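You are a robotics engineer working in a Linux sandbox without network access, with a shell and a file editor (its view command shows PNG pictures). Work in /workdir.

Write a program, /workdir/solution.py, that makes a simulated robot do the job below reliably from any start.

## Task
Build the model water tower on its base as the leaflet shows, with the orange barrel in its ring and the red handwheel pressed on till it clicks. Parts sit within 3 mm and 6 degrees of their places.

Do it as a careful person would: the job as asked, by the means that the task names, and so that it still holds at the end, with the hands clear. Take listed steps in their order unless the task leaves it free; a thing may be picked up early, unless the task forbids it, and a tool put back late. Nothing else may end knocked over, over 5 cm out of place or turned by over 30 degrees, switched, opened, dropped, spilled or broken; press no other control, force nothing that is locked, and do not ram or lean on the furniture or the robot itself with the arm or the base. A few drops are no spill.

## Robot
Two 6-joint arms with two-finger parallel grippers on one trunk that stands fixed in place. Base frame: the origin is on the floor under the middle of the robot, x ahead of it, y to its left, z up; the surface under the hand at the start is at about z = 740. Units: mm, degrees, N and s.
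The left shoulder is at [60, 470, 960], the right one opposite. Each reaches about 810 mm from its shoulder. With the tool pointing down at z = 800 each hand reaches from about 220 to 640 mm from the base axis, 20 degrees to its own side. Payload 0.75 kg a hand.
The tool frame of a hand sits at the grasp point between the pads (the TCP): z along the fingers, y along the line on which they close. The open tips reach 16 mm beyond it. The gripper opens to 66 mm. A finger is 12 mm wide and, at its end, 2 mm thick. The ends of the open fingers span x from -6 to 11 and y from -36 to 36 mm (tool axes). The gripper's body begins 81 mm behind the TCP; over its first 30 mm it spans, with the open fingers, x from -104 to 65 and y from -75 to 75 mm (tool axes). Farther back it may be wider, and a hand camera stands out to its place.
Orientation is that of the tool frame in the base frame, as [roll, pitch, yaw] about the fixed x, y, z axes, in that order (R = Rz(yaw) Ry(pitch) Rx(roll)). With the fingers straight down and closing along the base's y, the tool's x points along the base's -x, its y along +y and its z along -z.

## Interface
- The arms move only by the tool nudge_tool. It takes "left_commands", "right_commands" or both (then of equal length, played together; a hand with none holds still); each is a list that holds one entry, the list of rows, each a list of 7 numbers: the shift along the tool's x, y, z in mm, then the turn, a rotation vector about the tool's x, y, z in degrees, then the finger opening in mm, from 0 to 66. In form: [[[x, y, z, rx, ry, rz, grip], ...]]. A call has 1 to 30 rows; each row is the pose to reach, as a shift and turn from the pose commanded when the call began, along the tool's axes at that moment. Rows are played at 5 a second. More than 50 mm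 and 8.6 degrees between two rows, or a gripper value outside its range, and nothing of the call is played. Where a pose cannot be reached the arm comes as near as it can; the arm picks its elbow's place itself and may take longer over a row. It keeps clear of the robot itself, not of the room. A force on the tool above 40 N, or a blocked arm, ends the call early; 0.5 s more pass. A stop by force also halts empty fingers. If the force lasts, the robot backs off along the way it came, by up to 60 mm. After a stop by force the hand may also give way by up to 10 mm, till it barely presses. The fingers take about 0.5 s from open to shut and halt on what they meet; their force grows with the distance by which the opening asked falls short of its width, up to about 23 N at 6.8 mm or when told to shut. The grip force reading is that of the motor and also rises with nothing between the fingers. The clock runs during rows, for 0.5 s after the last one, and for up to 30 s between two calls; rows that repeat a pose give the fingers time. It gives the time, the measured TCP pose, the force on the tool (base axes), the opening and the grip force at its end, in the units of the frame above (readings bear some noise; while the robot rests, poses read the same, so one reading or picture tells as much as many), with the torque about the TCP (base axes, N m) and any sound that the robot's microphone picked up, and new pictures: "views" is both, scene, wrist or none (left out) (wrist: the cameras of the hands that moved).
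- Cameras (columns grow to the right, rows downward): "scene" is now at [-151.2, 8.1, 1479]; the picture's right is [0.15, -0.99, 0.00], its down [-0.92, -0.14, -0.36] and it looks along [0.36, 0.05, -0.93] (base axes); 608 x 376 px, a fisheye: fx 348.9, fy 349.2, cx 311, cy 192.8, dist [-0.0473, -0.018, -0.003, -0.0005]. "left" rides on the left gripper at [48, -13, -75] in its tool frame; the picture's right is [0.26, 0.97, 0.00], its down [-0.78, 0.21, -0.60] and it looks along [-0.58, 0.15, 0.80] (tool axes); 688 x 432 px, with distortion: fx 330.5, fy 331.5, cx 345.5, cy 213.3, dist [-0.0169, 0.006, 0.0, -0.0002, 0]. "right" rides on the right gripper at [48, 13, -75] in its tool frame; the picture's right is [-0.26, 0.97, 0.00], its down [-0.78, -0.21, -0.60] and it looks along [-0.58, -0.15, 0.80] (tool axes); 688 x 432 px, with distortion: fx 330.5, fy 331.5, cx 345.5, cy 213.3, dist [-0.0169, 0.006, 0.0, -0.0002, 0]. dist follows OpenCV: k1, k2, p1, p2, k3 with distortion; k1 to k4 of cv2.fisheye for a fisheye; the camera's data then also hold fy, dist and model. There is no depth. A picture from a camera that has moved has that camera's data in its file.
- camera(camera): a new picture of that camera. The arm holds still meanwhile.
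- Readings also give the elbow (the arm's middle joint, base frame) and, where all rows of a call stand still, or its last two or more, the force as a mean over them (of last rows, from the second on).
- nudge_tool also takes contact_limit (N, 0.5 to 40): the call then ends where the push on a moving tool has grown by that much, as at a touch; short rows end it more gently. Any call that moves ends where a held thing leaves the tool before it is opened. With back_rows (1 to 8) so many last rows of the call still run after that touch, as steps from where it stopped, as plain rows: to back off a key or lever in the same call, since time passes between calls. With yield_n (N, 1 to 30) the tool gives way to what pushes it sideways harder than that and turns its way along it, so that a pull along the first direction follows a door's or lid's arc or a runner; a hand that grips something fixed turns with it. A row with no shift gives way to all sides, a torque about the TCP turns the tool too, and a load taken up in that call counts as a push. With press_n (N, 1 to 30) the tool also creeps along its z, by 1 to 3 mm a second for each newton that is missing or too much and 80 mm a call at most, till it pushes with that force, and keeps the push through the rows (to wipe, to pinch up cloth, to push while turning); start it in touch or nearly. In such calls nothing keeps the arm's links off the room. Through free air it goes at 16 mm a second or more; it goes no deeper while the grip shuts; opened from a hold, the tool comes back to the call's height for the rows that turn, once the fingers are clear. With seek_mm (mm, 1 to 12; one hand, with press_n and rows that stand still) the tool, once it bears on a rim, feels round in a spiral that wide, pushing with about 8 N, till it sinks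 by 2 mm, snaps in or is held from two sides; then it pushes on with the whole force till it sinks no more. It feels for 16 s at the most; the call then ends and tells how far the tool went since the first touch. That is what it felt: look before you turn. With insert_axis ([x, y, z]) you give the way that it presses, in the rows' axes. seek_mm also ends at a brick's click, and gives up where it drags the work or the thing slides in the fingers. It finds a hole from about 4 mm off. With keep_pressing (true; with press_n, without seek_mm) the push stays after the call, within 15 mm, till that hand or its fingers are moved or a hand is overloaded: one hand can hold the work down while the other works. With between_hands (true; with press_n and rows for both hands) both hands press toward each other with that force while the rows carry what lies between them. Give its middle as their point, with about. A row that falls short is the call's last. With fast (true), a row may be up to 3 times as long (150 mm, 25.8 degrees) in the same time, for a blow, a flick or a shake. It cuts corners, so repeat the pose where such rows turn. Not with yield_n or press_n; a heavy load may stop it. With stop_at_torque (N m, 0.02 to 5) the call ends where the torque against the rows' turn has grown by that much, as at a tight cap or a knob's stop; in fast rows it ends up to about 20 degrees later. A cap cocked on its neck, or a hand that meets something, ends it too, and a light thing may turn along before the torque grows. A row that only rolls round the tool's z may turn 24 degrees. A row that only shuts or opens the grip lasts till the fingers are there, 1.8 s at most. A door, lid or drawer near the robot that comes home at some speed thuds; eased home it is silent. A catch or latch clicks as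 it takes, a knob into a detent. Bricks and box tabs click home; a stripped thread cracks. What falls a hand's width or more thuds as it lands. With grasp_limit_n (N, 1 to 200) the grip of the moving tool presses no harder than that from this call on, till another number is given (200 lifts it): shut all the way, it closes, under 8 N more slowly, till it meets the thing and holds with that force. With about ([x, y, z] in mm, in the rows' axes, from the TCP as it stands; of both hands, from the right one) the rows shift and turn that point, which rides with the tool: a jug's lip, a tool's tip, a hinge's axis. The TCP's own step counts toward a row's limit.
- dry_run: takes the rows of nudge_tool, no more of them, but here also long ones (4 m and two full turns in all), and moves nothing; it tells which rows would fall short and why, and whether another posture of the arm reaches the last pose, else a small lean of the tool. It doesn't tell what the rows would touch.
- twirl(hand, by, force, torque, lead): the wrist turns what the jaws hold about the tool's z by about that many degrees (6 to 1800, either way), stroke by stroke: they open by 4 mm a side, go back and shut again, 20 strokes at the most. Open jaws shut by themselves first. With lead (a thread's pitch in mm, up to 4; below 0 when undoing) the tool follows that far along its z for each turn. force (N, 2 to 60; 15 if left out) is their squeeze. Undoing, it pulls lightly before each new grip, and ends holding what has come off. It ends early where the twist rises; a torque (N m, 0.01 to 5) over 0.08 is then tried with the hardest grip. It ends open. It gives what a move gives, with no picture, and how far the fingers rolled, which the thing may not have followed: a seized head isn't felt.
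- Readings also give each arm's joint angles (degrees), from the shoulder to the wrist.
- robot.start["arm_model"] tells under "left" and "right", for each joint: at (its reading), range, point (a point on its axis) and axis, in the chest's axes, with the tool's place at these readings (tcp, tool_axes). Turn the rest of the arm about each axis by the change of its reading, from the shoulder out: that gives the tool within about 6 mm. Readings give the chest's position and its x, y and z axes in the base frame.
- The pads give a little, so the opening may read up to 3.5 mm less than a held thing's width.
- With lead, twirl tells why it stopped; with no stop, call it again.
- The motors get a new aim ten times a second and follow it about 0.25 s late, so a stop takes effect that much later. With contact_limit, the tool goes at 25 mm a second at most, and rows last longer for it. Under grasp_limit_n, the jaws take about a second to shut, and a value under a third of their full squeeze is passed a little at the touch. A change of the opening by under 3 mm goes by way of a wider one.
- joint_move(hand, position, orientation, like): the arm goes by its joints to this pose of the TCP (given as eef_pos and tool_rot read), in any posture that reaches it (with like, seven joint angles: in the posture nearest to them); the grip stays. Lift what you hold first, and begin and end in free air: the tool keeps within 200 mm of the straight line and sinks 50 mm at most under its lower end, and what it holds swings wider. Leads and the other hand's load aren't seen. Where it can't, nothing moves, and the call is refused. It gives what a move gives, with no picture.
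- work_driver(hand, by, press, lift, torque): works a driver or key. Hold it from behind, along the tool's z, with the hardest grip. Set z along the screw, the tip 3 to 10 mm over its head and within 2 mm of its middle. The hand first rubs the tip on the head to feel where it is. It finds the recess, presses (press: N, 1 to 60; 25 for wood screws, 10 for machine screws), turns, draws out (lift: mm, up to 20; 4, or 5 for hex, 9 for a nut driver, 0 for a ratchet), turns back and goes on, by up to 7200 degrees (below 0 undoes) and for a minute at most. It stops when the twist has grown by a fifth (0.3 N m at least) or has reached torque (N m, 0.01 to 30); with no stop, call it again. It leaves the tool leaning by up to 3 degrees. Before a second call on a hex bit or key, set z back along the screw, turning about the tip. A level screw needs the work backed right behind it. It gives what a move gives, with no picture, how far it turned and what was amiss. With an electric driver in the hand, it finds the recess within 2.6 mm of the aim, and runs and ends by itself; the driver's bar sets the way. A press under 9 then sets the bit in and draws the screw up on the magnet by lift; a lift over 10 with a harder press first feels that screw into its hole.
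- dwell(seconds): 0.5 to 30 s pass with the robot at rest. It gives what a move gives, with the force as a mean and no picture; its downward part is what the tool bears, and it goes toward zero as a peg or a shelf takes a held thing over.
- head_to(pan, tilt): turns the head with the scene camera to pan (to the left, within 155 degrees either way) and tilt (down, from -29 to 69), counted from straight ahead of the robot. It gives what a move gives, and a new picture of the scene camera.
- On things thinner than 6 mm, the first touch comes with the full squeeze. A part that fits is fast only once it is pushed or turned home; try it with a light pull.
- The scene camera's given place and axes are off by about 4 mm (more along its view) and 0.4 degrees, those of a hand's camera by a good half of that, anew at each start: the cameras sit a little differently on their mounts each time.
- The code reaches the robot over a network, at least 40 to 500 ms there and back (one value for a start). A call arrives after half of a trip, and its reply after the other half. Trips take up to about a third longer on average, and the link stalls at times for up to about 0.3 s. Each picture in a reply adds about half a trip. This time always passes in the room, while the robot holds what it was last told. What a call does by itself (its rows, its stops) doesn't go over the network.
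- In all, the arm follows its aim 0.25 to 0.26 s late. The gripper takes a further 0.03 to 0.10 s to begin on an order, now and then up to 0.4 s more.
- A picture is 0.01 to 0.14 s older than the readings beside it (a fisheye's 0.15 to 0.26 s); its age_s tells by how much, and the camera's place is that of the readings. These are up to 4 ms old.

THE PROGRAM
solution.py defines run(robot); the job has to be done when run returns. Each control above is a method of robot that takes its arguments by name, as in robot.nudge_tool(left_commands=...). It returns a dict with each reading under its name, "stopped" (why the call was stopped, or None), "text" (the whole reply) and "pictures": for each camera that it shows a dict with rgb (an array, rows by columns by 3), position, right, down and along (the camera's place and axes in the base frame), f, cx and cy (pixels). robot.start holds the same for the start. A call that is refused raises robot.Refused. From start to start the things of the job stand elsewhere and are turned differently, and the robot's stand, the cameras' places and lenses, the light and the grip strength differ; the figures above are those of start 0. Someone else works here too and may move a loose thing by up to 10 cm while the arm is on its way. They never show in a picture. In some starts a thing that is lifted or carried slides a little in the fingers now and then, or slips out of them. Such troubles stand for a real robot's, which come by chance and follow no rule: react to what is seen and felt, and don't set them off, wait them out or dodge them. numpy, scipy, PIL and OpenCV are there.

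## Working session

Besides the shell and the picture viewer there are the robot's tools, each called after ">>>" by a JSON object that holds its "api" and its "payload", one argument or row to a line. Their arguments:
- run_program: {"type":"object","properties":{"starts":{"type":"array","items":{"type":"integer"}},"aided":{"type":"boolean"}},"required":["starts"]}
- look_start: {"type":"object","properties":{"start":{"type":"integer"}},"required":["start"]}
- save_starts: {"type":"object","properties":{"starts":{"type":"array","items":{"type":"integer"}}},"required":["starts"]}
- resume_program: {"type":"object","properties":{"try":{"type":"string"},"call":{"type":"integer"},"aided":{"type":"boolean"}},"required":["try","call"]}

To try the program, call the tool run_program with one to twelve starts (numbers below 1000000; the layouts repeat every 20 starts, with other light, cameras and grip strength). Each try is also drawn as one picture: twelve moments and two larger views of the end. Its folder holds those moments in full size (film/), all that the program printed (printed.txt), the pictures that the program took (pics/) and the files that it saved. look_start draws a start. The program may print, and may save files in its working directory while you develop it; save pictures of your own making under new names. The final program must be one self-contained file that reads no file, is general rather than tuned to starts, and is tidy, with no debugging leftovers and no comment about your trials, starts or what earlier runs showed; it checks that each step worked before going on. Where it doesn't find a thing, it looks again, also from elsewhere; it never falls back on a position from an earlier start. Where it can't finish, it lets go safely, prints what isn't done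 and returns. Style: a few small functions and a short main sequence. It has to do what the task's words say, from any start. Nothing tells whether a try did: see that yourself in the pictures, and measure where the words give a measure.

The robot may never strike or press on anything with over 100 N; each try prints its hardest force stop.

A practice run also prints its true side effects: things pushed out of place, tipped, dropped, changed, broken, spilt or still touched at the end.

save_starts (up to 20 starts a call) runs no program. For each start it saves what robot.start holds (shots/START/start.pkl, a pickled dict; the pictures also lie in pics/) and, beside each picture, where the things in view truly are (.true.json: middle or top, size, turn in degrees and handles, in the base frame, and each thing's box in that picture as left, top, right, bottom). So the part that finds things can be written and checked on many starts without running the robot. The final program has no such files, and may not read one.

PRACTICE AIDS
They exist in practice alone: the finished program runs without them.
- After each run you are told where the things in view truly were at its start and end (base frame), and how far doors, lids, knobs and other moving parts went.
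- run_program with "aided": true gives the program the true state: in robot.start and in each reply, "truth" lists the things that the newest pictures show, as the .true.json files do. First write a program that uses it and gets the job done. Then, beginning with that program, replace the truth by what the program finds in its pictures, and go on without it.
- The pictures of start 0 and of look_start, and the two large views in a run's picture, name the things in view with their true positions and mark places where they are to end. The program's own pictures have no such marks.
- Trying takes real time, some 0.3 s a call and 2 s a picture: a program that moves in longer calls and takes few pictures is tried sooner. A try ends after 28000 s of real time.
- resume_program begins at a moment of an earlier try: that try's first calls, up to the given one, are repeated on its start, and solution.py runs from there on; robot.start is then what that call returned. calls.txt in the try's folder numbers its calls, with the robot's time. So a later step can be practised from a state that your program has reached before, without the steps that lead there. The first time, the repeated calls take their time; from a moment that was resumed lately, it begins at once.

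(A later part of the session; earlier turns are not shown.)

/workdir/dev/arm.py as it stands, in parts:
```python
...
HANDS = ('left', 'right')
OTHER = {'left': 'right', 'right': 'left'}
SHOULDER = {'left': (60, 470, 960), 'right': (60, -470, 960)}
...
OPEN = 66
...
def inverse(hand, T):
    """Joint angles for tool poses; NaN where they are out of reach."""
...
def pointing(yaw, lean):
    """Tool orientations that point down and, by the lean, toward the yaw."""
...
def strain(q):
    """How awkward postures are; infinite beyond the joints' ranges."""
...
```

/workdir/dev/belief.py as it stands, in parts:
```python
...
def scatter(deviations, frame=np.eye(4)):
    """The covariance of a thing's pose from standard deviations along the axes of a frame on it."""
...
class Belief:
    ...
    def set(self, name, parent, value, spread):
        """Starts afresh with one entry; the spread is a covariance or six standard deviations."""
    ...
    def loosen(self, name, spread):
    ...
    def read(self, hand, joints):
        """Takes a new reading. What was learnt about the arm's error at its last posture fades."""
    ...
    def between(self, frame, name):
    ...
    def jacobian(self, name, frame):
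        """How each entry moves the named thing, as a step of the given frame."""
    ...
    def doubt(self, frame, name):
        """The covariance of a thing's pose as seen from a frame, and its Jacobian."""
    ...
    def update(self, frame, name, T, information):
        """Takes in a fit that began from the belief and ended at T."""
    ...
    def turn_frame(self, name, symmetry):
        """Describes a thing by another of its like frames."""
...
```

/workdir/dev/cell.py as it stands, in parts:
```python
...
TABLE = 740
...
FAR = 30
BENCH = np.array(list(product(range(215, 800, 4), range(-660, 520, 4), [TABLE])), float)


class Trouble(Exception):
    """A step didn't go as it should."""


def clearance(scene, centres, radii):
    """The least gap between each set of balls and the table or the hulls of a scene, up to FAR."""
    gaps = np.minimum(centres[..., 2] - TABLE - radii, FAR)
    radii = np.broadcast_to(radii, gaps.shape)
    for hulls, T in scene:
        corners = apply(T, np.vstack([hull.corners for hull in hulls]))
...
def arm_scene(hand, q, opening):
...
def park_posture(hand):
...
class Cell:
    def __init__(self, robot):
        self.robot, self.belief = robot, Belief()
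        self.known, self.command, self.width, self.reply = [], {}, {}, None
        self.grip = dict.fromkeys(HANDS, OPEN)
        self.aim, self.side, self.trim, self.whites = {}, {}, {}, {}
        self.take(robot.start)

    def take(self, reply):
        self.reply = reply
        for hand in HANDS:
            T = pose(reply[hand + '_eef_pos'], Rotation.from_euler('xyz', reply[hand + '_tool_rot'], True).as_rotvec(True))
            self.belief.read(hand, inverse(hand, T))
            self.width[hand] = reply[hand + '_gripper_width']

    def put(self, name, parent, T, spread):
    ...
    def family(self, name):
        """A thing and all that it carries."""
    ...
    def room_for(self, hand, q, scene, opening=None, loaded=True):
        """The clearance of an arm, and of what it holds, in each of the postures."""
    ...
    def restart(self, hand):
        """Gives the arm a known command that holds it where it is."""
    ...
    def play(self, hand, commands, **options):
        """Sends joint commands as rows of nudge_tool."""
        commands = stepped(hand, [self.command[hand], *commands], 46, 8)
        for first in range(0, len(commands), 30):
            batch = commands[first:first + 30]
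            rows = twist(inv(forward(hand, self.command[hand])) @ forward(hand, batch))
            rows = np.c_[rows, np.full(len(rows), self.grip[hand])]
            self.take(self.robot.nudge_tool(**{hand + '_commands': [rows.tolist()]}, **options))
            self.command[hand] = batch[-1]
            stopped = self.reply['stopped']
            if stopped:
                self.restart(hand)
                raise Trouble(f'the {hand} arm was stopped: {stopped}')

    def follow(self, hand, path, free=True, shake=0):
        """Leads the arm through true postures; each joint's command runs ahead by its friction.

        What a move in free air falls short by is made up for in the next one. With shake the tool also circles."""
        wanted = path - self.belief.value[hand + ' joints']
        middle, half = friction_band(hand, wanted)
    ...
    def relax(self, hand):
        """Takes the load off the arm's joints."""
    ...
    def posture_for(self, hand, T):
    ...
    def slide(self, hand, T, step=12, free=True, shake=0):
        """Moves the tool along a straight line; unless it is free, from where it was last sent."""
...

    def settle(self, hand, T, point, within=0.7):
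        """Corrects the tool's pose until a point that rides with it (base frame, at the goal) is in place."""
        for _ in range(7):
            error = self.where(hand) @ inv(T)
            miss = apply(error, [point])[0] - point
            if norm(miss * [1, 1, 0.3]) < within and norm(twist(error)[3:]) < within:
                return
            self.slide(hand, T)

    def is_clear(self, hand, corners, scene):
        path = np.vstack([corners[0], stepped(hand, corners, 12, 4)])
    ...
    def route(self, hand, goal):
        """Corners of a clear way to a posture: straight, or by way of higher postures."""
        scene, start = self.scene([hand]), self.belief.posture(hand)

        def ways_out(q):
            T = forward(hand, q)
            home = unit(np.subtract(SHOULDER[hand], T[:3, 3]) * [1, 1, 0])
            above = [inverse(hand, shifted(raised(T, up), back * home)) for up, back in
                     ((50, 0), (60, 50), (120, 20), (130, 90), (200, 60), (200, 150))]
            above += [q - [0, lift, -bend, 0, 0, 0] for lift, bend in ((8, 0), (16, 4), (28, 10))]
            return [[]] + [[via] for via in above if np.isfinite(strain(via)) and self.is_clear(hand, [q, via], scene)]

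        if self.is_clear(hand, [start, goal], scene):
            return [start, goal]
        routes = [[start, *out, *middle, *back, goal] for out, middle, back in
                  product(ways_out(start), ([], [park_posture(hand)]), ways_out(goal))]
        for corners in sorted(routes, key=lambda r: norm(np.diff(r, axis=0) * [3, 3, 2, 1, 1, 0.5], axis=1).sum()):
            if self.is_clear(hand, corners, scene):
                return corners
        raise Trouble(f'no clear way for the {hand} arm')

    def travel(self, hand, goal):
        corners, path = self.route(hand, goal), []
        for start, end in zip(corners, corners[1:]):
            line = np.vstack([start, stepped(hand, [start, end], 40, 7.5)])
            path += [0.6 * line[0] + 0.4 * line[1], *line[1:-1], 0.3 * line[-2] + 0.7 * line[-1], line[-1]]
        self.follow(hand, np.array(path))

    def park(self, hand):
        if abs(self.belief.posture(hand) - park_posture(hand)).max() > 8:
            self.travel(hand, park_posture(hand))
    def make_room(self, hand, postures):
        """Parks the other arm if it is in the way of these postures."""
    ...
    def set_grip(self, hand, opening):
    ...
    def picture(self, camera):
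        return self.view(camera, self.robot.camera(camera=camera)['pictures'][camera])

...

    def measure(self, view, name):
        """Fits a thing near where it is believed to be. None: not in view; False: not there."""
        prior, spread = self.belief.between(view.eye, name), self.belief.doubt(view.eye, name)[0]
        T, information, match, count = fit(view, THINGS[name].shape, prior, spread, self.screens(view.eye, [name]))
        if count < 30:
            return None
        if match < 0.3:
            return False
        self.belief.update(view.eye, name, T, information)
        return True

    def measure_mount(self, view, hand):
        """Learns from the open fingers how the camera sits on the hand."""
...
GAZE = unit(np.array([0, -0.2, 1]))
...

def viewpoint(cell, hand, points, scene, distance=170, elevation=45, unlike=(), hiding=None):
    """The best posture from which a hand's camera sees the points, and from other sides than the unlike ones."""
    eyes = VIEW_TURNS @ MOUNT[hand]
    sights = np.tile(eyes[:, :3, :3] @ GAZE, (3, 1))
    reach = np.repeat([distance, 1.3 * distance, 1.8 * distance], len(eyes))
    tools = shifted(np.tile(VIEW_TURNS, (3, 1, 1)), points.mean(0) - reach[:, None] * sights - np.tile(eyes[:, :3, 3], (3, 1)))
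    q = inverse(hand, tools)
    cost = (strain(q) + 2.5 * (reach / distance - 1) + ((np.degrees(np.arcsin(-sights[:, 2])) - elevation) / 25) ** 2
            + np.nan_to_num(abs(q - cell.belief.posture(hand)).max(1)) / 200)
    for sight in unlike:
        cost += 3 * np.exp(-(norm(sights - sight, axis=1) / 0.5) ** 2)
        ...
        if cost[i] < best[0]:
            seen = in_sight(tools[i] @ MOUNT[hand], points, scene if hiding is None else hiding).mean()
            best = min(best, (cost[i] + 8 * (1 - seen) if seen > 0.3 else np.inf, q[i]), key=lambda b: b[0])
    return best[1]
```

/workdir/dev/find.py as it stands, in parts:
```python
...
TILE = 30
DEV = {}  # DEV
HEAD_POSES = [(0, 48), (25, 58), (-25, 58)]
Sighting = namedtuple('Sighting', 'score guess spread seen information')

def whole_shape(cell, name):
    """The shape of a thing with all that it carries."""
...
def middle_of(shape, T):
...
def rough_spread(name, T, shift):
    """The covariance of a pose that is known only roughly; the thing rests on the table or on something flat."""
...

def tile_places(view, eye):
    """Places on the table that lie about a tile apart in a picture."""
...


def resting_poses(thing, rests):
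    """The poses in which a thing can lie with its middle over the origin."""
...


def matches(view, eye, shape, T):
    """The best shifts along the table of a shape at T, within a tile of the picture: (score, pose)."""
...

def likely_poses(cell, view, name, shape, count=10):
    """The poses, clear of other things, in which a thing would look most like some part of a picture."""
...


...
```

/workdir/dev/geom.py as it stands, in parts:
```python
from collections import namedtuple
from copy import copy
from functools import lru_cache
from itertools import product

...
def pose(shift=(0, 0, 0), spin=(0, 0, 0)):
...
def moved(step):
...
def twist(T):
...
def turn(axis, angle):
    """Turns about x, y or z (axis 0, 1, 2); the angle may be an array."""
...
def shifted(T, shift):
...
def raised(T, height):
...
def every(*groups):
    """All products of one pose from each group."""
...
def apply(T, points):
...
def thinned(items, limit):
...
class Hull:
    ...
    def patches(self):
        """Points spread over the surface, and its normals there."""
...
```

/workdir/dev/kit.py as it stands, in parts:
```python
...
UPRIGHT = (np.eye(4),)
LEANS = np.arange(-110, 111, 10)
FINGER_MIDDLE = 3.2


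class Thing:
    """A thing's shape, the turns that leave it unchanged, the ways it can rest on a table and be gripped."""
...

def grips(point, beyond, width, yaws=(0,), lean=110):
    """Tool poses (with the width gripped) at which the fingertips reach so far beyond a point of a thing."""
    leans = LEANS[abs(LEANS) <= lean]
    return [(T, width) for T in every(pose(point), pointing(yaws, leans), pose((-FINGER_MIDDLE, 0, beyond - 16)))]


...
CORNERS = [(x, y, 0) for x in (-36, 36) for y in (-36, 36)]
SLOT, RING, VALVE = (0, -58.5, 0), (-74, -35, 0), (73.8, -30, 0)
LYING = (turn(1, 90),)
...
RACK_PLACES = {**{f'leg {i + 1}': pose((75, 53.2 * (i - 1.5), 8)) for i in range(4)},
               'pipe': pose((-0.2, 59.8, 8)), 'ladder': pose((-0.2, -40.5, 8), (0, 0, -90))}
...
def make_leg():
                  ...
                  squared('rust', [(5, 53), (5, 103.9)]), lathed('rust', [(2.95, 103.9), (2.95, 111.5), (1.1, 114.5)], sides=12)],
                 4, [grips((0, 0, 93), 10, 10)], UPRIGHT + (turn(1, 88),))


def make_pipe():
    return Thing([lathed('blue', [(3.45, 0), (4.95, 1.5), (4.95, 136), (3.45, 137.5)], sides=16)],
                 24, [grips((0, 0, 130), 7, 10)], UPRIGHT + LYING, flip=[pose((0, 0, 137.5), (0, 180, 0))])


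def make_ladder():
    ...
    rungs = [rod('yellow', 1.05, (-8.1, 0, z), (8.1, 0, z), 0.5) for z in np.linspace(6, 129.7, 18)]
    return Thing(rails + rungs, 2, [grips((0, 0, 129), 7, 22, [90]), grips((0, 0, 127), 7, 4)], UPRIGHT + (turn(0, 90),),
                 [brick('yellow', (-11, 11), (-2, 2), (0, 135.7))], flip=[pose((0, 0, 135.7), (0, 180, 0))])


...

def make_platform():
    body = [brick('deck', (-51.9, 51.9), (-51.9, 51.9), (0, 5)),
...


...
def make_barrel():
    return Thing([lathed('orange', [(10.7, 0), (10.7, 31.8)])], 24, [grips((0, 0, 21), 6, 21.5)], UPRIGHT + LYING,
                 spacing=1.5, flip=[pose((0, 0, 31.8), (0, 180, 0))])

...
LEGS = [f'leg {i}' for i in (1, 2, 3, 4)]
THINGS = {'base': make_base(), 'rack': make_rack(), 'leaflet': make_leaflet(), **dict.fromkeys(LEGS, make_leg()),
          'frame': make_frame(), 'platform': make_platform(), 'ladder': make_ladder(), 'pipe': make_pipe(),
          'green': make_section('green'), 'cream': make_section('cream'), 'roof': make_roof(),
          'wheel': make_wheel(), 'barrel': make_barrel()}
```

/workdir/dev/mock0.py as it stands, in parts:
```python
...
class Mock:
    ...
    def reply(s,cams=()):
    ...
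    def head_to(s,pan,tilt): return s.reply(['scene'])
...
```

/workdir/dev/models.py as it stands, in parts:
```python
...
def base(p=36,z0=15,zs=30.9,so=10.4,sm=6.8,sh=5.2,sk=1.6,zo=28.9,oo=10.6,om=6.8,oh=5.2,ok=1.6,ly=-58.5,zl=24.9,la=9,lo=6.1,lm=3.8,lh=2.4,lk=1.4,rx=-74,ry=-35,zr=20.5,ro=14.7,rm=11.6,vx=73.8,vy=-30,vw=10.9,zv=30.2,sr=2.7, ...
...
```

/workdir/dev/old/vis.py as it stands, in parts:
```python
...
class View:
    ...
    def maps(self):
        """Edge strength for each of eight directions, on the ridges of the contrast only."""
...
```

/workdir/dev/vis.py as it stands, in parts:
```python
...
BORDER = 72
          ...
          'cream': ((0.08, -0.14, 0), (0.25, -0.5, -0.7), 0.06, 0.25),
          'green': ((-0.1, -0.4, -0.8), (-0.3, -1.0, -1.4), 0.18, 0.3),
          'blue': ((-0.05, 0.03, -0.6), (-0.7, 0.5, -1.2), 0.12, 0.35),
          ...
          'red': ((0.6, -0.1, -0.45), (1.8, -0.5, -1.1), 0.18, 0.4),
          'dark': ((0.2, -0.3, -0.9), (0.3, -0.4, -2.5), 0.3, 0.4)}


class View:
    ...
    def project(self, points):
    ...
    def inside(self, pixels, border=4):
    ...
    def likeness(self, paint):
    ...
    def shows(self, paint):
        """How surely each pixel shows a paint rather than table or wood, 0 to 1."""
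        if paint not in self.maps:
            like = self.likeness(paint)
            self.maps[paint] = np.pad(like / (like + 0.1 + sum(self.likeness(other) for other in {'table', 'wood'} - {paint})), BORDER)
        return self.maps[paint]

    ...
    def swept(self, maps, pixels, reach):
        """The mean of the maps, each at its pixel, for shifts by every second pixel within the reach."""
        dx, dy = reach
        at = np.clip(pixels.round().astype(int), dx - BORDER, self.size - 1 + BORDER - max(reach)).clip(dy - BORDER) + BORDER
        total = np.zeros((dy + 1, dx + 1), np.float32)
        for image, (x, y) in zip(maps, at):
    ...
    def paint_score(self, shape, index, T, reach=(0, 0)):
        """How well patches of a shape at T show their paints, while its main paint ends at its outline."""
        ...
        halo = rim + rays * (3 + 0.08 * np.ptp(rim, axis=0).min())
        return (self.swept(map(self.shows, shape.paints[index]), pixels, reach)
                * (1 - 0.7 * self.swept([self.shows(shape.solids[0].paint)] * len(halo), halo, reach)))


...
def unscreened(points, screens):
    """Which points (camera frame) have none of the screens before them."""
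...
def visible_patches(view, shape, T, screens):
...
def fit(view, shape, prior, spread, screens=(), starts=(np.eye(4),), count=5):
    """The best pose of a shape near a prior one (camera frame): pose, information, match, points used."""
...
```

```bash
cd /workdir/dev; mkdir -p old2; cp geom.py arm.py belief.py kit.py vis.py cell.py plan.py find.py act.py main1.py dbg.py old2/
python3 - <<'E'
def sub(f,*pairs):
    s=open(f).read()
    for a,b in pairs:
        assert a in s,(f,a)
        s=s.replace(a,b)
    open(f,'w').write(s)
sub('vis.py',
("""          'green': ((-0.1, -0.4, -0.8), (-0.3, -1.0, -1.4), 0.18, 0.3),""","""          'green': ((-0.1, -0.4, -0.75), (-0.5, -1.1, -1.4), 0.16, 0.3),"""),
("""'dark': ((0.2, -0.3, -0.9), (0.3, -0.4, -2.5), 0.3, 0.4)}
""","""'dark': ((0.2, -0.3, -0.9), (0.3, -0.4, -2.5), 0.3, 0.4)}
RIVALS = {'green': {'cream'}, 'cream': {'green'}, 'red': {'orange'}, 'orange': {'brick'}}
"""),
('''rather than table or wood, 0 to 1."""''','''rather than table, wood or a rival paint, 0 to 1."""'''),
("""            like = self.likeness(paint)
            self.maps[paint] = np.pad(like / (like + 0.1 + sum(self.likeness(other) for other in {'table', 'wood'} - {paint})), BORDER)
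""","""            rivals = sum(map(self.likeness, {paint, 'table', 'wood', *RIVALS.get(paint, ())}))
            self.maps[paint] = np.pad(self.likeness(paint) / (rivals + 0.1), BORDER)
"""),
("""        at = np.clip(pixels.round().astype(int), dx - BORDER, self.size - 1 + BORDER - max(reach)).clip(dy - BORDER) + BORDER
""","""        at = np.clip(pixels.round().astype(int) + BORDER, reach, self.size - 1 + 2 * BORDER - reach)
"""),
("""        return (self.swept(map(self.shows, shape.paints[index]), pixels, reach)
                * (1 - 0.7 * self.swept([self.shows(shape.solids[0].paint)] * len(halo), halo, reach)))
""","""        main = repeat(self.shows(shape.solids[0].paint))
        inner = pixels[shape.paints[index] == shape.solids[0].paint]
        return (np.sqrt(self.swept(map(self.shows, shape.paints[index]), pixels, reach) * self.swept(main, inner, reach))
                * (1 - 0.7 * self.swept(main, halo, reach)))
"""))
sub('geom.py',("from itertools import product","from itertools import product, repeat"))
sub('kit.py',
("""FINGER_MIDDLE = 3.2
""","""FINGER_MIDDLE = 3.2
Grip = namedtuple('Grip', 'tool width cost')
"""),
('''def grips(point, beyond, width, yaws=(0,), lean=110):
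    """Tool poses (with the width gripped) at which the fingertips reach so far beyond a point of a thing."""
    leans = LEANS[abs(LEANS) <= lean]
    return [(T, width) for T in every(pose(point), pointing(yaws, leans), pose((-FINGER_MIDDLE, 0, beyond - 16)))]
''','''def grips(point, beyond, width, yaws=(0,), lean=110, cost=0):
    """Tool poses at which the fingertips reach so far beyond a point of a thing."""
    tools = every(pose(point), pointing(yaws, LEANS[abs(LEANS) <= lean]), pose((-FINGER_MIDDLE, 0, beyond - 16)))
    return [Grip(T, width, cost) for T in tools]
'''),
("4, [grips((0, 0, 93), 10, 10)], UPRIGHT","4, [grips((0, 0, 93), 10, 10), grips((0, 0, 93), 3.5, 10, cost=3)], UPRIGHT"),
("24, [grips((0, 0, 130), 7, 10)], UPRIGHT + LYING, flip","12, [grips((0, 0, 130), 7, 10), grips((0, 0, 131), 2.5, 10, cost=3)], UPRIGHT + LYING,\n                 flip"),
("""    return Thing(rails + rungs, 2, [grips((0, 0, 129), 7, 22, [90]), grips((0, 0, 127), 7, 4)], UPRIGHT + (turn(0, 90),),
""","""    holds = [grips((0, 0, 129), 7, 22, [90]), grips((0, 0, 127), 7, 4), grips((0, 0, 129), 1, 22, [90], cost=3)]
    return Thing(rails + rungs, 2, holds, UPRIGHT + (turn(0, 90),),
"""),
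("[grips((0, 0, 21), 6, 21.5)], UPRIGHT + LYING,","[grips((0, 0, 21), 6, 21.5)], UPRIGHT + LYING,"))
sub('cell.py',
('''class Trouble(Exception):
    """A step didn't go as it should."""
''','''class Trouble(Exception):
    """A step didn't go as it should."""


class Lost(Trouble):
    def __init__(self, name):
        super().__init__(f'the {name} is not where it should be')
        self.name = name
'''),
("""        self.aim, self.side, self.trim, self.whites = {}, {}, {}, {}
""","""        self.aim, self.side, self.trim, self.whites, self.gripped = {}, {}, {}, {}, {}
        self.clicks, self.bare, self.dice = 0, None, np.random.default_rng(0)
"""),
("""        self.reply = reply
        for hand""","""        self.reply = reply
        self.clicks += 'click' in reply.get('text', '')
        for hand"""),
("""            stopped = self.reply['stopped']
            if stopped:
                self.restart(hand)
                raise Trouble(f'the {hand} arm was stopped: {stopped}')
""","""            stopped = self.reply['stopped']
            if stopped:
                self.restart(hand)
            for name in self.held(hand):
                if 'left the tool' in str(stopped) or self.width[hand] < self.gripped[hand] - 2.2:
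                    self.put(name, None, self.where(name), np.ones(6))
                    raise Trouble(f'the {name} slipped out')
            if stopped:
                raise Trouble(f'the {hand} arm was stopped: {stopped}')
"""),
('''    def settle(self, hand, T, point, within=0.7):
        """Corrects the tool's pose until a point that rides with it (base frame, at the goal) is in place."""
        for _ in range(7):
''','''    def settle(self, hand, T, point, within, tries=4):
        """Corrects the tool's pose until a point that rides with it (base frame, at the goal) is in place."""
        for _ in range(tries):
'''),
("""                return
            self.slide(hand, T)
""","""                return
            self.slide(hand, T, 6)
"""),
("""        raise Trouble(f'no clear way for the {hand} arm')

    def travel(self, hand, goal):
        corners, path = self.route(hand, goal), []
""","""
    def travel(self, hand, goal):
        corners, path = self.route(hand, goal), []
        if corners is None and not self.held(OTHER[hand]) and self.route(OTHER[hand], park_posture(OTHER[hand])):
            self.park(OTHER[hand])
            corners = self.route(hand, goal)
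        if corners is None:
            raise Trouble(f'there is no clear way for the {hand} arm')
"""),
('''    def measure(self, view, name):
        """Fits a thing near where it is believed to be. None: not in view; False: not there."""
        prior, spread = self.belief.between(view.eye, name), self.belief.doubt(view.eye, name)[0]
        T, information, match, count = fit(view, THINGS[name].shape, prior, spread, self.screens(view.eye, [name]))
        if count < 30:
            return None
        if match < 0.3:
            return False
''','''    def measure(self, view, name, strict=False):
        """Fits a thing near where it is believed to be. None: not in view; False: not there."""
        prior, spread = self.belief.between(view.eye, name), self.belief.doubt(view.eye, name)[0]
        shape, screens = THINGS[name].shape, self.screens(view.eye, [name])
        T, information, match, count = fit(view, shape, prior, spread, screens)
        if count < 30:
            return None
        if match < 0.36 or strict and (match < 0.42 or view.paint_score(shape, visible_patches(view, shape, T, screens), T) < 0.2):
            return False
'''),
('''    """The best posture from which a hand's camera sees the points, and from other sides than the unlike ones."""''',
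'''    """The cost and the best posture from which a hand's camera sees the points, along other lines than the unlike ones."""'''),
("    return best[1]\n","    return best\n"),
("hiding=None):","hiding=()):"),("scene if hiding is None else hiding","hiding"),
)
s=open('find.py').read()
s=s[:s.index('def tile_places')]+'''def tile_places(view, eye, places):
    """Those of the places that lie about a tile apart in a picture."""
    pixels = view.project(apply(inv(eye), places))
    places, tiles = places[view.inside(pixels)], pixels[view.inside(pixels)] / (2 * TILE - 4)
    order = np.argsort(norm(tiles % 1 - 0.5, axis=1))
    return places[order][np.unique(tiles[order].astype(int), axis=0, return_index=True)[1]]


'''+s[s.index('def resting_poses'):s.index('def likely_poses')]+'''def likely_poses(cell, view, name, shape, places, count):
    """The poses, clear of other things, in which a thing would look most like some part of a picture."""
    thing, eye = THINGS[name], cell.where(view.eye)
    heights = (0,) if thing.lean < 1 else (2, 15) if view.eye != 'scene eye' else (9,)
    trials = [match for place, height, T in product(tile_places(view, eye, places), heights, resting_poses(thing, thing.rests))
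              for match in matches(view, eye, shape, shifted(raised(T, height), place))]
    screens, poses = [(hulls, T, -1) for hulls, T, _ in cell.screens(view.eye, cell.family(name))], []
    for _, T in sorted(trials, key=lambda match: -match[0])[:300]:
        middle = middle_of(shape, T)
        crowd = sum(norm(middle_of(shape, other) - middle) < shape.radius for other in poses)
        if len(poses) < count and crowd < 4 and unscreened(apply(inv(eye), [middle]), screens)[0]:
            poses.append(T)
    return poses


def sightings(cell, view, name, places=BENCH, count=10, hints=()):
    """Where a picture seems to show a loose thing, the best first."""
    shape, eye = whole_shape(cell, name), cell.where(view.eye)
    screens, others, found = cell.screens(view.eye, cell.family(name)), cell.scene(cell.family(name)), []
    for guess in [*hints, *likely_poses(cell, view, name, shape, places, count)]:
        spread, J = rough_spread(name, guess, 4 + 0.06 * shape.radius), cell.belief.jacobian(view.eye, guess)
        T, information, edges, used = fit(view, shape, inv(eye) @ guess, spread + J @ cell.belief.cov @ J.T, screens)
        paint = view.paint_score(shape, visible_patches(view, shape, T, screens), T).item()
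        apart = np.mean(clearance(others, apply(eye @ T, shape.patches)[:, None], 0) > -5)
        found.append(Sighting(edges * paint * apart * min(1, used / 40), guess, spread, T, information))
        DEV[found[-1].score] = edges, paint, apart, used  # DEV
    return sorted(found, key=lambda sighting: -sighting.score)


def adopt(cell, view, name, sighting):
    cell.put(name, None, sighting.guess, sighting.spread)
    cell.belief.update(view.eye, name, sighting.seen, sighting.information)


def around(point, radius):
    return BENCH[norm((BENCH - point)[:, :2], axis=1) < radius]


def overview(cell):
    for hand in HANDS:
        cell.park(hand)
    return cell.view('scene', cell.robot.head_to(pan=0, tilt=48)['pictures']['scene'])


def close_up(cell, points, without=(), hands=HANDS, **options):
    """A picture of the points by the hand that gets the best view of them, if any does."""
    scene, hiding = cell.scene(HANDS), cell.scene([*without, *HANDS])
    choices = [(*viewpoint(cell, hand, points, scene, hiding=hiding, **options), hand) for hand in hands]
    _, q, hand = min(choices, key=lambda choice: choice[0])
    if q is not None:
        cell.make_room(hand, q[None])
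        cell.travel(hand, q)
        cell.set_grip(hand, OPEN)
        return cell.picture(hand)


def views_of(cell, name, count, hands=HANDS):
    """Close-ups of a thing from different sides."""
    shape, sights = THINGS[name].shape, []
    for _ in range(count):
        view = close_up(cell, apply(cell.where(name), thinned(shape.points, 12)), cell.family(name), hands,
                        distance=150 + 0.7 * shape.radius, elevation=55, unlike=sights)
        if view:
            sights.append(cell.where(view.eye)[:3, :3] @ GAZE)
            yield view


def confirm(cell, name, guess):
    """Whether a thing is seen near a guessed pose, and at the same spot from another side."""
    shape, spotted = THINGS[name].shape, False
    cell.put(name, None, guess, rough_spread(name, guess, 8))
    for view in views_of(cell, name, 3):
        if spotted:
            if cell.measure(view, name, True):
                return True
            continue
        best = sightings(cell, view, name, around(middle_of(shape, guess), 50), 4, [guess])[0]
        if best.score < 0.17:
            return False
        adopt(cell, view, name, best)
        spotted = True
    return False


def guesses_for(cell, name):
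    """Poses in which a thing may be: as it was, as the head's camera sees it, as the hands see it all over the table."""
    last = cell.where(name if name in cell.known else 'rack')
    if name in cell.known:
        yield last
    cell.put(name, None, NOWHERE, np.ones(6))
    view = overview(cell)
    yield from [cell.where(view.eye) @ s.seen for s in sightings(cell, view, name) if s.score > 0.1][:7]
    for place in sorted(SWEEP, key=lambda place: norm(place - last[:3, 3])):
        cell.put(name, None, NOWHERE, np.ones(6))
        view = close_up(cell, thinned(around(place, 40), 12), distance=260, elevation=70)
        if view:
            yield from [cell.where(view.eye) @ s.seen for s in sightings(cell, view, name, around(place, 190)) if s.score > 0.2][:3]


def find(cell, name):
    shape, tried = THINGS[name].shape, []
    for guess in guesses_for(cell, name):
        middle = middle_of(shape, guess)
        if sum(norm(middle - other) < 15 + 0.3 * shape.radius for other in tried[-4:]) == 0:
            tried.append(middle)
            if confirm(cell, name, guess):
                return
    cell.put(name, None, NOWHERE, np.ones(6))
    raise Trouble(f'the {name} is nowhere to be seen')
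'''
s=s.replace("HEAD_POSES = [(0, 48), (25, 58), (-25, 58)]\n","NOWHERE = pose((0, 0, -1000))\nSWEEP = np.array(list(product((330, 590), (-480, -250, -20, 190, 390), [TABLE])))\n")
open('find.py','w').write(s)
E
cat > plan.py <<'E'
from find import *


# ---------------------------------------------------------------- where things go, and by which grip

class Seat:
    """A part's place in the frame of the tower's base, or in the room if nothing holds it.

    On the way down the part passes gates: (height above the place, what holds the gate, more things to go by)."""

    def __init__(self, holder, place, *gates, rise=30):
        self.holder, self.place, self.gates = holder, pose(place) if np.ndim(place) == 1 else place, gates
        self.rise = max([rise] + [gate[0] + 20 for gate in gates])

    def on(self, holder):
        return inv(SEATS[holder].place) @ self.place if holder in SEATS else self.place

    def where(self, cell, holder=None):
        return cell.where(holder or self.holder) @ self.on(holder or self.holder)


SEATS = {**{leg: Seat('base', np.add(corner, (0, 0, 15.2)), (16.1, 'base')) for leg, corner in zip(LEGS, CORNERS)},
         'frame': Seat('base', (0, 0, 68.2), (61.5, 'base', *LEGS)),
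         'platform': Seat('frame', (0, 0, 119.1), (10.6, 'frame', *LEGS)),
         'ladder': Seat('base', np.add(SLOT, (0, 0, 15.2)), (108.9, 'platform'), (10, 'base')),
         'pipe': Seat('base', (0, 0, 15.2), (118.9, 'platform'), (14.1, 'base')),
         'green': Seat('platform', (0, 0, 124.1), (10, 'platform'), rise=48),
         'cream': Seat('green', (0, 0, 160.1), (7, 'green', 'platform')),
         'roof': Seat('cream', (0, 0, 196.1), (7, 'cream', 'green')),
         'wheel': Seat('base', np.add(VALVE, (0, 0, 30.5)), (8.8, 'base')),
         'barrel': Seat('base', np.add(RING, (0, 0, 15.2)), (5.5, 'base'))}
BACK = 50
TAKING, LEAVING = 16, 8
RELAY = 3
Move = namedtuple('Move', 'hand grip seat rise symmetry')


def opening_for(width, slack):
    return min(OPEN, round(width + slack))


def grip_costs(cell, name, T, rise, scene, slack):
    """How awkward it is to grip a thing at T and to lift it, by hand, symmetry and grip."""
    thing = THINGS[name]
    tools = every(T, thing.symmetries, [grip.tool for grip in thing.grips])
    openings, extra = np.tile([(opening_for(grip.width, slack), grip.cost / 2) for grip in thing.grips],
                              (len(thing.symmetries), 1)).T
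    costs, down = np.full((2, len(tools)), np.inf), np.flatnonzero(tools[:, 2, 2] < 0.05)
    tools, openings, extra = tools[down], openings[down], extra[down]
    stations = np.array([tools, tools @ pose((0, 0, -BACK / 2)), tools @ pose((0, 0, -BACK)), raised(tools, rise)])
    for side, hand in enumerate(HANDS):
        q = inverse(hand, stations)
        cost, gap = strain(q).max(0) + 2 * (1 + tools[:, 2, 2]) + extra, np.zeros(len(tools))
        for opening in set(openings[np.isfinite(cost)]):
            usable = np.isfinite(cost) & (openings == opening)
            gap[usable] = cell.room_for(hand, q[:, usable], scene, opening, False).min(0)
        costs[side, down] = np.where(gap > 0, cost + 2 / (1 + abs(gap) / 2), np.inf)
    return costs.reshape(2, len(thing.symmetries), -1)


def map_bare_table(cell, view):
    """Notes how far each place on the table is from anything but the table and the tower's base."""
    points = apply(inv(cell.where(view.eye)), BENCH)
    x, y = np.clip(view.project(points), 0, view.size - 1).astype(int).T
    hue, brightness = (view.colours[y, x] - view.white)[:, :2], (view.colours[y, x] - view.white)[:, 2]
    under = ~unscreened(points, [(THINGS['base'].hulls, cell.belief.between(view.eye, 'base'), 9)])
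    bare = (norm(hue - (0.01, -0.03), axis=1) < 0.12) & (-0.8 < brightness) & (brightness < 0.3) | under
    grid = cv2.medianBlur(bare.reshape(len(BENCH_X), -1).astype(np.uint8), 5)
    cell.bare = GRID * cv2.distanceTransform(np.pad(grid, 1), cv2.DIST_L2, 3)[1:-1, 1:-1]


def fits_on_table(cell, name, T, scene, margin):
    points = apply(T, np.vstack([THINGS[name].shape.patches[::3], THINGS[name].shape.corners[::3]]))
    x, y = np.clip(((points - BENCH[0])[:, :2] / GRID).round(), 0, np.subtract(cell.bare.shape, 1)).astype(int).T
    return cell.bare[x, y].min() > margin and clearance(scene, points[points[:, 2] > TABLE + 1] + [0, 0, 10], 0) > margin


def stops_for(cell, name, scene):
    """Free places, the nearest to both arms, at which a thing can be put down and gripped anew."""
    thing, stops = THINGS[name], []
    poses = resting_poses(thing, [thing.rests[-1 if thing.shape.corners[:, 2].max() > 100 else 0]])[::2]
    spots = BENCH[((BENCH - BENCH[0]) % (7 * GRID) == 0).all(1)]
    for spot in sorted(spots, key=lambda spot: max(norm(spot - shoulder) for shoulder in SHOULDER.values())):
        if len(stops) < 12 * len(poses) + 20:
            stops += [Seat(None, T) for T in shifted(poses, spot) if fits_on_table(cell, name, T, scene, 14)]
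    return stops


def plan_move(cell, name, seat, daring):
    """The next move of a thing toward its seat: straight there, or to a stop on the table. Daring varies the choice."""
    thing, scene = THINGS[name], cell.scene([name, *HANDS])
    rise = seat.rise if norm((cell.where(name) - seat.where(cell))[:2, 3]) < 10 else 30
    here = grip_costs(cell, name, cell.where(name), rise, scene, TAKING)
    seats, costs = [seat], [grip_costs(cell, name, seat.where(cell), seat.rise, scene, LEAVING)]
    here, costs[0] = (cost + daring * cell.dice.random(cost.shape) for cost in (here, costs[0]))
    if (here.min(1) + costs[0].min(1)).min() > RELAY + 3 + 2 * daring and name != 'base':
        seats += stops_for(cell, name, scene)
        costs += [grip_costs(cell, name, stop.place, stop.rise, scene, TAKING) for stop in seats[1:]]
    table = np.min(costs, 2)
    onward = np.r_[0, np.full(len(seats) - 1, np.inf)][:, None, None]
    for _ in range(3):
        onward[1:, 0, 0] = (table[1:] + (table + onward).min(0)).min((1, 2)) + RELAY + 4 * (name in RACK_PLACES)
    total = here.min(1) + table + onward
    if not np.isfinite(total.min()):
        raise Trouble(f'there is no way to grip the {name}')
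    stop, side, index = np.unravel_index(total.argmin(), total.shape)
    first, second = (thing.symmetries[cost[side, :, index].argmin()] for cost in (here, costs[stop]))
    grip = thing.grips[index]
    return Move(HANDS[side], grip._replace(tool=second @ grip.tool), seats[stop], rise, first @ inv(second))


def building_cost(cell, base, taking, limit):
    """How awkward it would be to build on a base at that pose; the count ends at the limit."""
    tower = [(THINGS['base'].hulls, base)] + [(THINGS[name].hulls, base @ seat.place) for name, seat in SEATS.items()]
    around, total = [(THINGS[name].hulls, cell.where(name)) for name in ('rack', 'leaflet') if name in cell.known], 0
    for name in ('wheel', 'ladder', 'barrel', *LEGS, 'pipe', 'platform', 'frame'):
        scene = around + tower[:list(SEATS).index(name) + 1]
        there = grip_costs(cell, name, base @ SEATS[name].place, SEATS[name].rise, scene, LEAVING).min(1)
        relayed = np.inf if name in RACK_PLACES else taking[name].min() + there.min() + RELAY
        total += max(0, min((taking[name] + there).min(), relayed) - 1)
        if total >= limit:
            break
    return total


def best_base_pose(cell):
    """Where the base should stand for the arms to reach every seat; as near as may be to where it is."""
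    start, scene = cell.where('base'), cell.scene(['base', *HANDS])
    taking = {name: grip_costs(cell, name, cell.where(name), 30, [], TAKING).min(1) for name in SEATS}
    holding = grip_costs(cell, 'base', start, 30, scene, TAKING).min(1)
    best = building_cost(cell, start, taking, np.inf), None
    shifts = [(-42, 0), (-22, 36), (-22, -36), (0, 0), (42, 0), *product((-85, -125), (0, 35, -35))]
    for shift, angle in product(shifts, (0, 13, -13, 26, -26, 55, -55)):
        T = shifted(start @ turn(2, angle), (*shift, 0))
        cost = 3 + norm(shift) / 50 + abs(angle) / 50 + 5 * (norm(shift) > 45 or abs(angle) > 27)
        if cost < best[0] and fits_on_table(cell, 'base', T, scene, 5) \
                and np.isfinite((holding + grip_costs(cell, 'base', T, 30, scene, LEAVING).min(1)).min()):
            best = min(best, (cost + building_cost(cell, T, taking, best[0] - cost), T), key=lambda b: b[0])
    return best[1]
E
cat > act.py <<'E'
from plan import *


# ---------------------------------------------------------------- picking up and putting down

IN_HAND = np.array([1.0, 0.4, 1.0, 1.2, 2.5, 1.2])
PINCH = pose((FINGER_MIDDLE, 0, 10))
NUDGED = np.array([0.7, 0.7, 0.05, 0.03, 0.03, 0.5])


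def look(cell, hand, *names):
    view = cell.picture(hand)
    return {name: cell.measure(view, name) for name in names}


def tool_for(cell, name, T):
    """The tool's pose that puts the held thing at T."""
    return T @ inv(cell.belief.value[name])


def loosen_hold(cell, name, factor):
    cell.belief.loosen(name, scatter(factor * IN_HAND, inv(cell.belief.value[name]) @ PINCH))


def pick(cell, hand, name, grip, rise):
    """Looks at a thing on the way to it, grips it and lifts it."""
    def tool(back):
        return cell.where(name) @ grip.tool @ pose((0, 0, -back))

    planned = tool(0)
    cell.make_room(hand, cell.posture_for(hand, np.array([tool(BACK), planned, raised(planned, rise)])))
    cell.travel(hand, cell.posture_for(hand, tool(BACK)))
    cell.set_grip(hand, OPEN)
    cell.belief.loosen(name, rough_spread(name, cell.where(name), 6) / 16)
    for back in (18, 0):
        if not cell.measure(cell.picture(hand), name, back > 0) and back > 0 or norm(twist(inv(planned) @ tool(0))) > 9:
            raise Lost(name)
        cell.set_grip(hand, opening_for(grip.width, TAKING))
        cell.slide(hand, tool(back), 8)
    cell.settle(hand, tool(0), (tool(0) @ PINCH)[:3, 3], 1.2, 3)
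    held = moved(twist(inv(cell.where(hand)) @ tool(0)) * [1, 0, 1, 0, 1, 0]) @ inv(grip.tool)
    cell.set_grip(hand, 0)
    if not -3.8 < cell.width[hand] - grip.width < 3:
        raise Lost(name)
    cell.gripped[hand] = cell.width[hand]
    cell.put(name, hand, held, np.zeros(6))
    loosen_hold(cell, name, 1)
    cell.slide(hand, raised(cell.where(hand), rise), 6, False)
    look(cell, hand, name)


def let_go(cell, hand):
    """Opens the fingers a little and draws them back."""
    for name in cell.held(hand):
        cell.put(name, None, cell.where(name), rough_spread(name, cell.where(name), 3))
    cell.relax(hand)
    if cell.grip[hand] == 0:
        cell.set_grip(hand, opening_for(cell.width[hand] + 2, LEAVING))
    cell.slide(hand, cell.where(hand) @ pose((0, 0, -BACK)), 8, False)


def see_held(cell, hand, name, marks=()):
    """Measures the held thing, which may have slid in the fingers, and the marks that it is to meet."""
    views = [cell.picture(eye) for eye in [hand] + [OTHER[hand]] * bool(marks)]
    if marks and not any([cell.measure(view, mark) for view in views for mark in marks]):
        raise Lost('base')
    for factor in (0.7, 4):
        loosen_hold(cell, name, factor)
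        if any([cell.measure(view, name) for view in views]):
            return
    raise Trouble(f'the {name} is not seen in the hand')


def sink(cell, hand, name, target, bottom):
    """Lowers the held thing to that height over its target; where it sticks, pushes harder and wiggles it."""
    def height():
        return cell.where(name)[2, 3] - target[2, 3]

    sticks = 0
    while height() > bottom and sticks < 4:
        before = height()
        goal = max(bottom - 2, before - (7 if sticks else 16)) - 3 * sticks
        cell.slide(hand, tool_for(cell, name, raised(target, goal)), 0.7 if sticks else 3, False, sticks and 2.5 + 0.5 * sticks)
        sticks = sticks + 1 if height() > max(goal + 4, before - 5) else 0
    return height() <= bottom


def pass_gate(cell, hand, name, seat, gate, bottom):
    """Lines the part up over one gate, watched by both hands, and lowers it through."""
    level, *marks = gate
    for _ in range(3):
        for height, within in ((level + 6, 1.2), (level + 3, 0.7)):
            see_held(cell, hand, name, marks)
            target = seat.where(cell, marks[0])
            cell.settle(hand, tool_for(cell, name, raised(target, height)), raised(target, level)[:3, 3], within)
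        if sink(cell, hand, name, target, max(bottom, level - 6)) and sink(cell, hand, name, target, bottom):
            return
        cell.relax(hand)
        cell.slide(hand, tool_for(cell, name, raised(target, level + 8)), 4, False)
        cell.belief.loosen('base', NUDGED)
    raise Trouble(f'the {name} does not go in')


def watch(cell, hand, name, seat, level):
    """Brings the other hand to where it will see the part meet a gate."""
    watcher, target, thing = OTHER[hand], seat.where(cell), THINGS[name]
    tools = tool_for(cell, name, np.array([raised(target, height) for height in (level + 5, 0, seat.rise)]))
    arms = [arm_scene(hand, q, cell.width[hand]) for q in cell.posture_for(hand, np.r_[tools, tools[1:2] @ pose((0, 0, -BACK))])]
    things, part = cell.scene(HANDS), [(thing.hulls, raised(target, height)) for height in (0, seat.rise)]
    foot = apply(raised(target, level + 5), thinned(thing.shape.points[thing.shape.points[:, 2] < 12], 12))
    _, q = viewpoint(cell, watcher, foot, things + part + sum(arms, []), 150, 30, hiding=things + arms[0])
    cell.travel(watcher, park_posture(watcher) if q is None or cell.route(watcher, q) is None else q)
    cell.set_grip(watcher, OPEN)


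def carry(cell, hand, name, seat):
    postures = cell.posture_for(hand, tool_for(cell, name, np.array([raised(seat.where(cell), z) for z in (seat.rise, 0)])))
    cell.make_room(hand, postures)
    cell.travel(hand, postures[0])


def put_down(cell, hand, name, seat):
    carry(cell, hand, name, seat)
    see_held(cell, hand, name)
    cell.settle(hand, tool_for(cell, name, raised(seat.place, 24)), seat.place[:3, 3], 1.0)
    if not sink(cell, hand, name, seat.place, 3):
        raise Trouble(f'the {name} does not come down')
    cell.slide(hand, tool_for(cell, name, raised(seat.place, -2)), 2, False)
    let_go(cell, hand)


def press_home(cell, hand, name, target):
    """Pushes the held part down, harder and harder, until it clicks."""
    for depth in range(3, 34, 5):
        cell.slide(hand, tool_for(cell, name, raised(target, -depth)), 1.5, False)
        if cell.clicks:
            return
    raise Trouble(f'the {name} does not click')


def insert(cell, hand, name, seat):
    carry(cell, hand, name, seat)
    cell.belief.loosen('base', NUDGED)
    cell.clicks = 0
    for gate, bottom in zip(seat.gates, [level + 9 for level, *_ in seat.gates[1:]] + [4 if name == 'wheel' else 2]):
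        watch(cell, hand, name, seat, gate[0])
        pass_gate(cell, hand, name, seat, gate, bottom)
    if name == 'wheel':
        press_home(cell, hand, name, seat.where(cell))
    else:
        cell.slide(hand, tool_for(cell, name, raised(seat.where(cell), -3)), 2, False)
    cell.put(name, seat.holder, seat.on(seat.holder), [1, 1, 3, 2, 2, 2])
    let_go(cell, hand)
    cell.belief.loosen('base', NUDGED)
    if not any([look(cell, eye, *seat.gates[-1][1:], name)[name] for eye in (OTHER[hand], hand)]):
        raise Lost(name)


def transfer(cell, name, seat, daring):
    """Makes one move of a thing toward its seat; if that fails in the hand, the thing is put back."""
    move = plan_move(cell, name, seat, daring)
    cell.belief.turn_frame(name, move.symmetry)
    origin = Seat(None, cell.where(name), rise=move.rise)
    try:
        pick(cell, move.hand, name, move.grip, move.rise)
        (insert if move.seat.gates else put_down)(cell, move.hand, name, move.seat)
    except Trouble:
        with suppress(Trouble):
            if cell.held(move.hand):
                put_down(cell, move.hand, name, origin)
        if cell.grip[move.hand] == 0:
            let_go(cell, move.hand)
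        raise
    return move.seat is seat


# ---------------------------------------------------------------- the job

def is_seated(cell, name):
    """Whether a part has been measured at its seat; if so, it counts as part of the tower from here on."""
    seat, thing = SEATS[name], THINGS[name]
    errors = twist(inv(seat.where(cell)) @ cell.where(name) @ thing.symmetries)
    errors[:, 5] *= not thing.round
    best = norm(errors, axis=1).argmin()
    if norm(errors[best, :2]) > 2.2 or abs(errors[best, 2]) > 2 or norm(errors[best, 3:]) > 5:
        return False
    cell.put(name, seat.holder, seat.on(seat.holder) @ moved(errors[best] * [1, 1, 0.3, 0.5, 0.5, 1]), [0.4, 0.4, 0.3, 0.7, 0.7, 0.7])
    return True


def install(cell, name):
    missing, failures = [name] * (name not in cell.known), 0
    for _ in range(10):
        try:
            while missing:
                find(cell, missing.pop())
            if is_seated(cell, name) or transfer(cell, name, SEATS[name], failures / 2) and is_seated(cell, name):
                return
            missing = [name]
        except Trouble as trouble:
            print(f'{trouble}; trying again')
            missing = list(dict.fromkeys([name, getattr(trouble, 'name', name)]))
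            failures += 1
    raise Trouble(f'the {name} could not be fitted')


def survey(cell):
    """Finds everything, and learns the errors of both arms from looks at the base."""
    for hand in HANDS:
        cell.measure_mount(cell.view(hand, cell.robot.start['pictures'][hand]), hand)
        cell.restart(hand)
    cell.put('rack', None, NOWHERE, np.ones(6))
    for name, place in RACK_PLACES.items():
        cell.put(name, 'rack', place, [1, 1, 0.1, 2, 2, 2])
    view = overview(cell)
    for name in ('leaflet', 'rack', 'base'):
        for sighting in sightings(cell, view, name)[:1]:
            adopt(cell, view, name, sighting)
    find(cell, 'base')
    for hand in HANDS:
        for view in views_of(cell, 'base', 3, [hand]):
            cell.measure(view, 'base')
    for name in ('rack', 'platform', 'frame', 'green', 'roof', 'cream', 'barrel', 'wheel'):
        find(cell, name)
    map_bare_table(cell, overview(cell))


def position_base(cell):
    """Draws the base to where every seat can be reached."""
    for failures in range(4):
        goal = best_base_pose(cell)
        if goal is None:
            return
        with suppress(Trouble):
            transfer(cell, 'base', Seat(None, goal), failures / 2)
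        find(cell, 'base')
        if norm(twist(inv(goal) @ cell.where('base'))) < 8:
            return
E
python3 - <<'E'
def sub(f,*pairs):
    s=open(f).read()
    for a,b in pairs:
        assert a in s,(f,a)
        s=s.replace(a,b)
    open(f,'w').write(s)
sub('/workdir/dev/geom.py',("from copy import copy","from contextlib import suppress\nfrom copy import copy"))
sub('/workdir/dev/cell.py',("BENCH = np.array(list(product(range(215, 800, 4), range(-660, 520, 4), [TABLE])), float)","GRID = 4\nBENCH_X, BENCH_Y = range(215, 800, GRID), range(-660, 520, GRID)\nBENCH = np.array(list(product(BENCH_X, BENCH_Y, [TABLE])), float)"))
E
python3 -c "import act"
```

```text
(no output)
```

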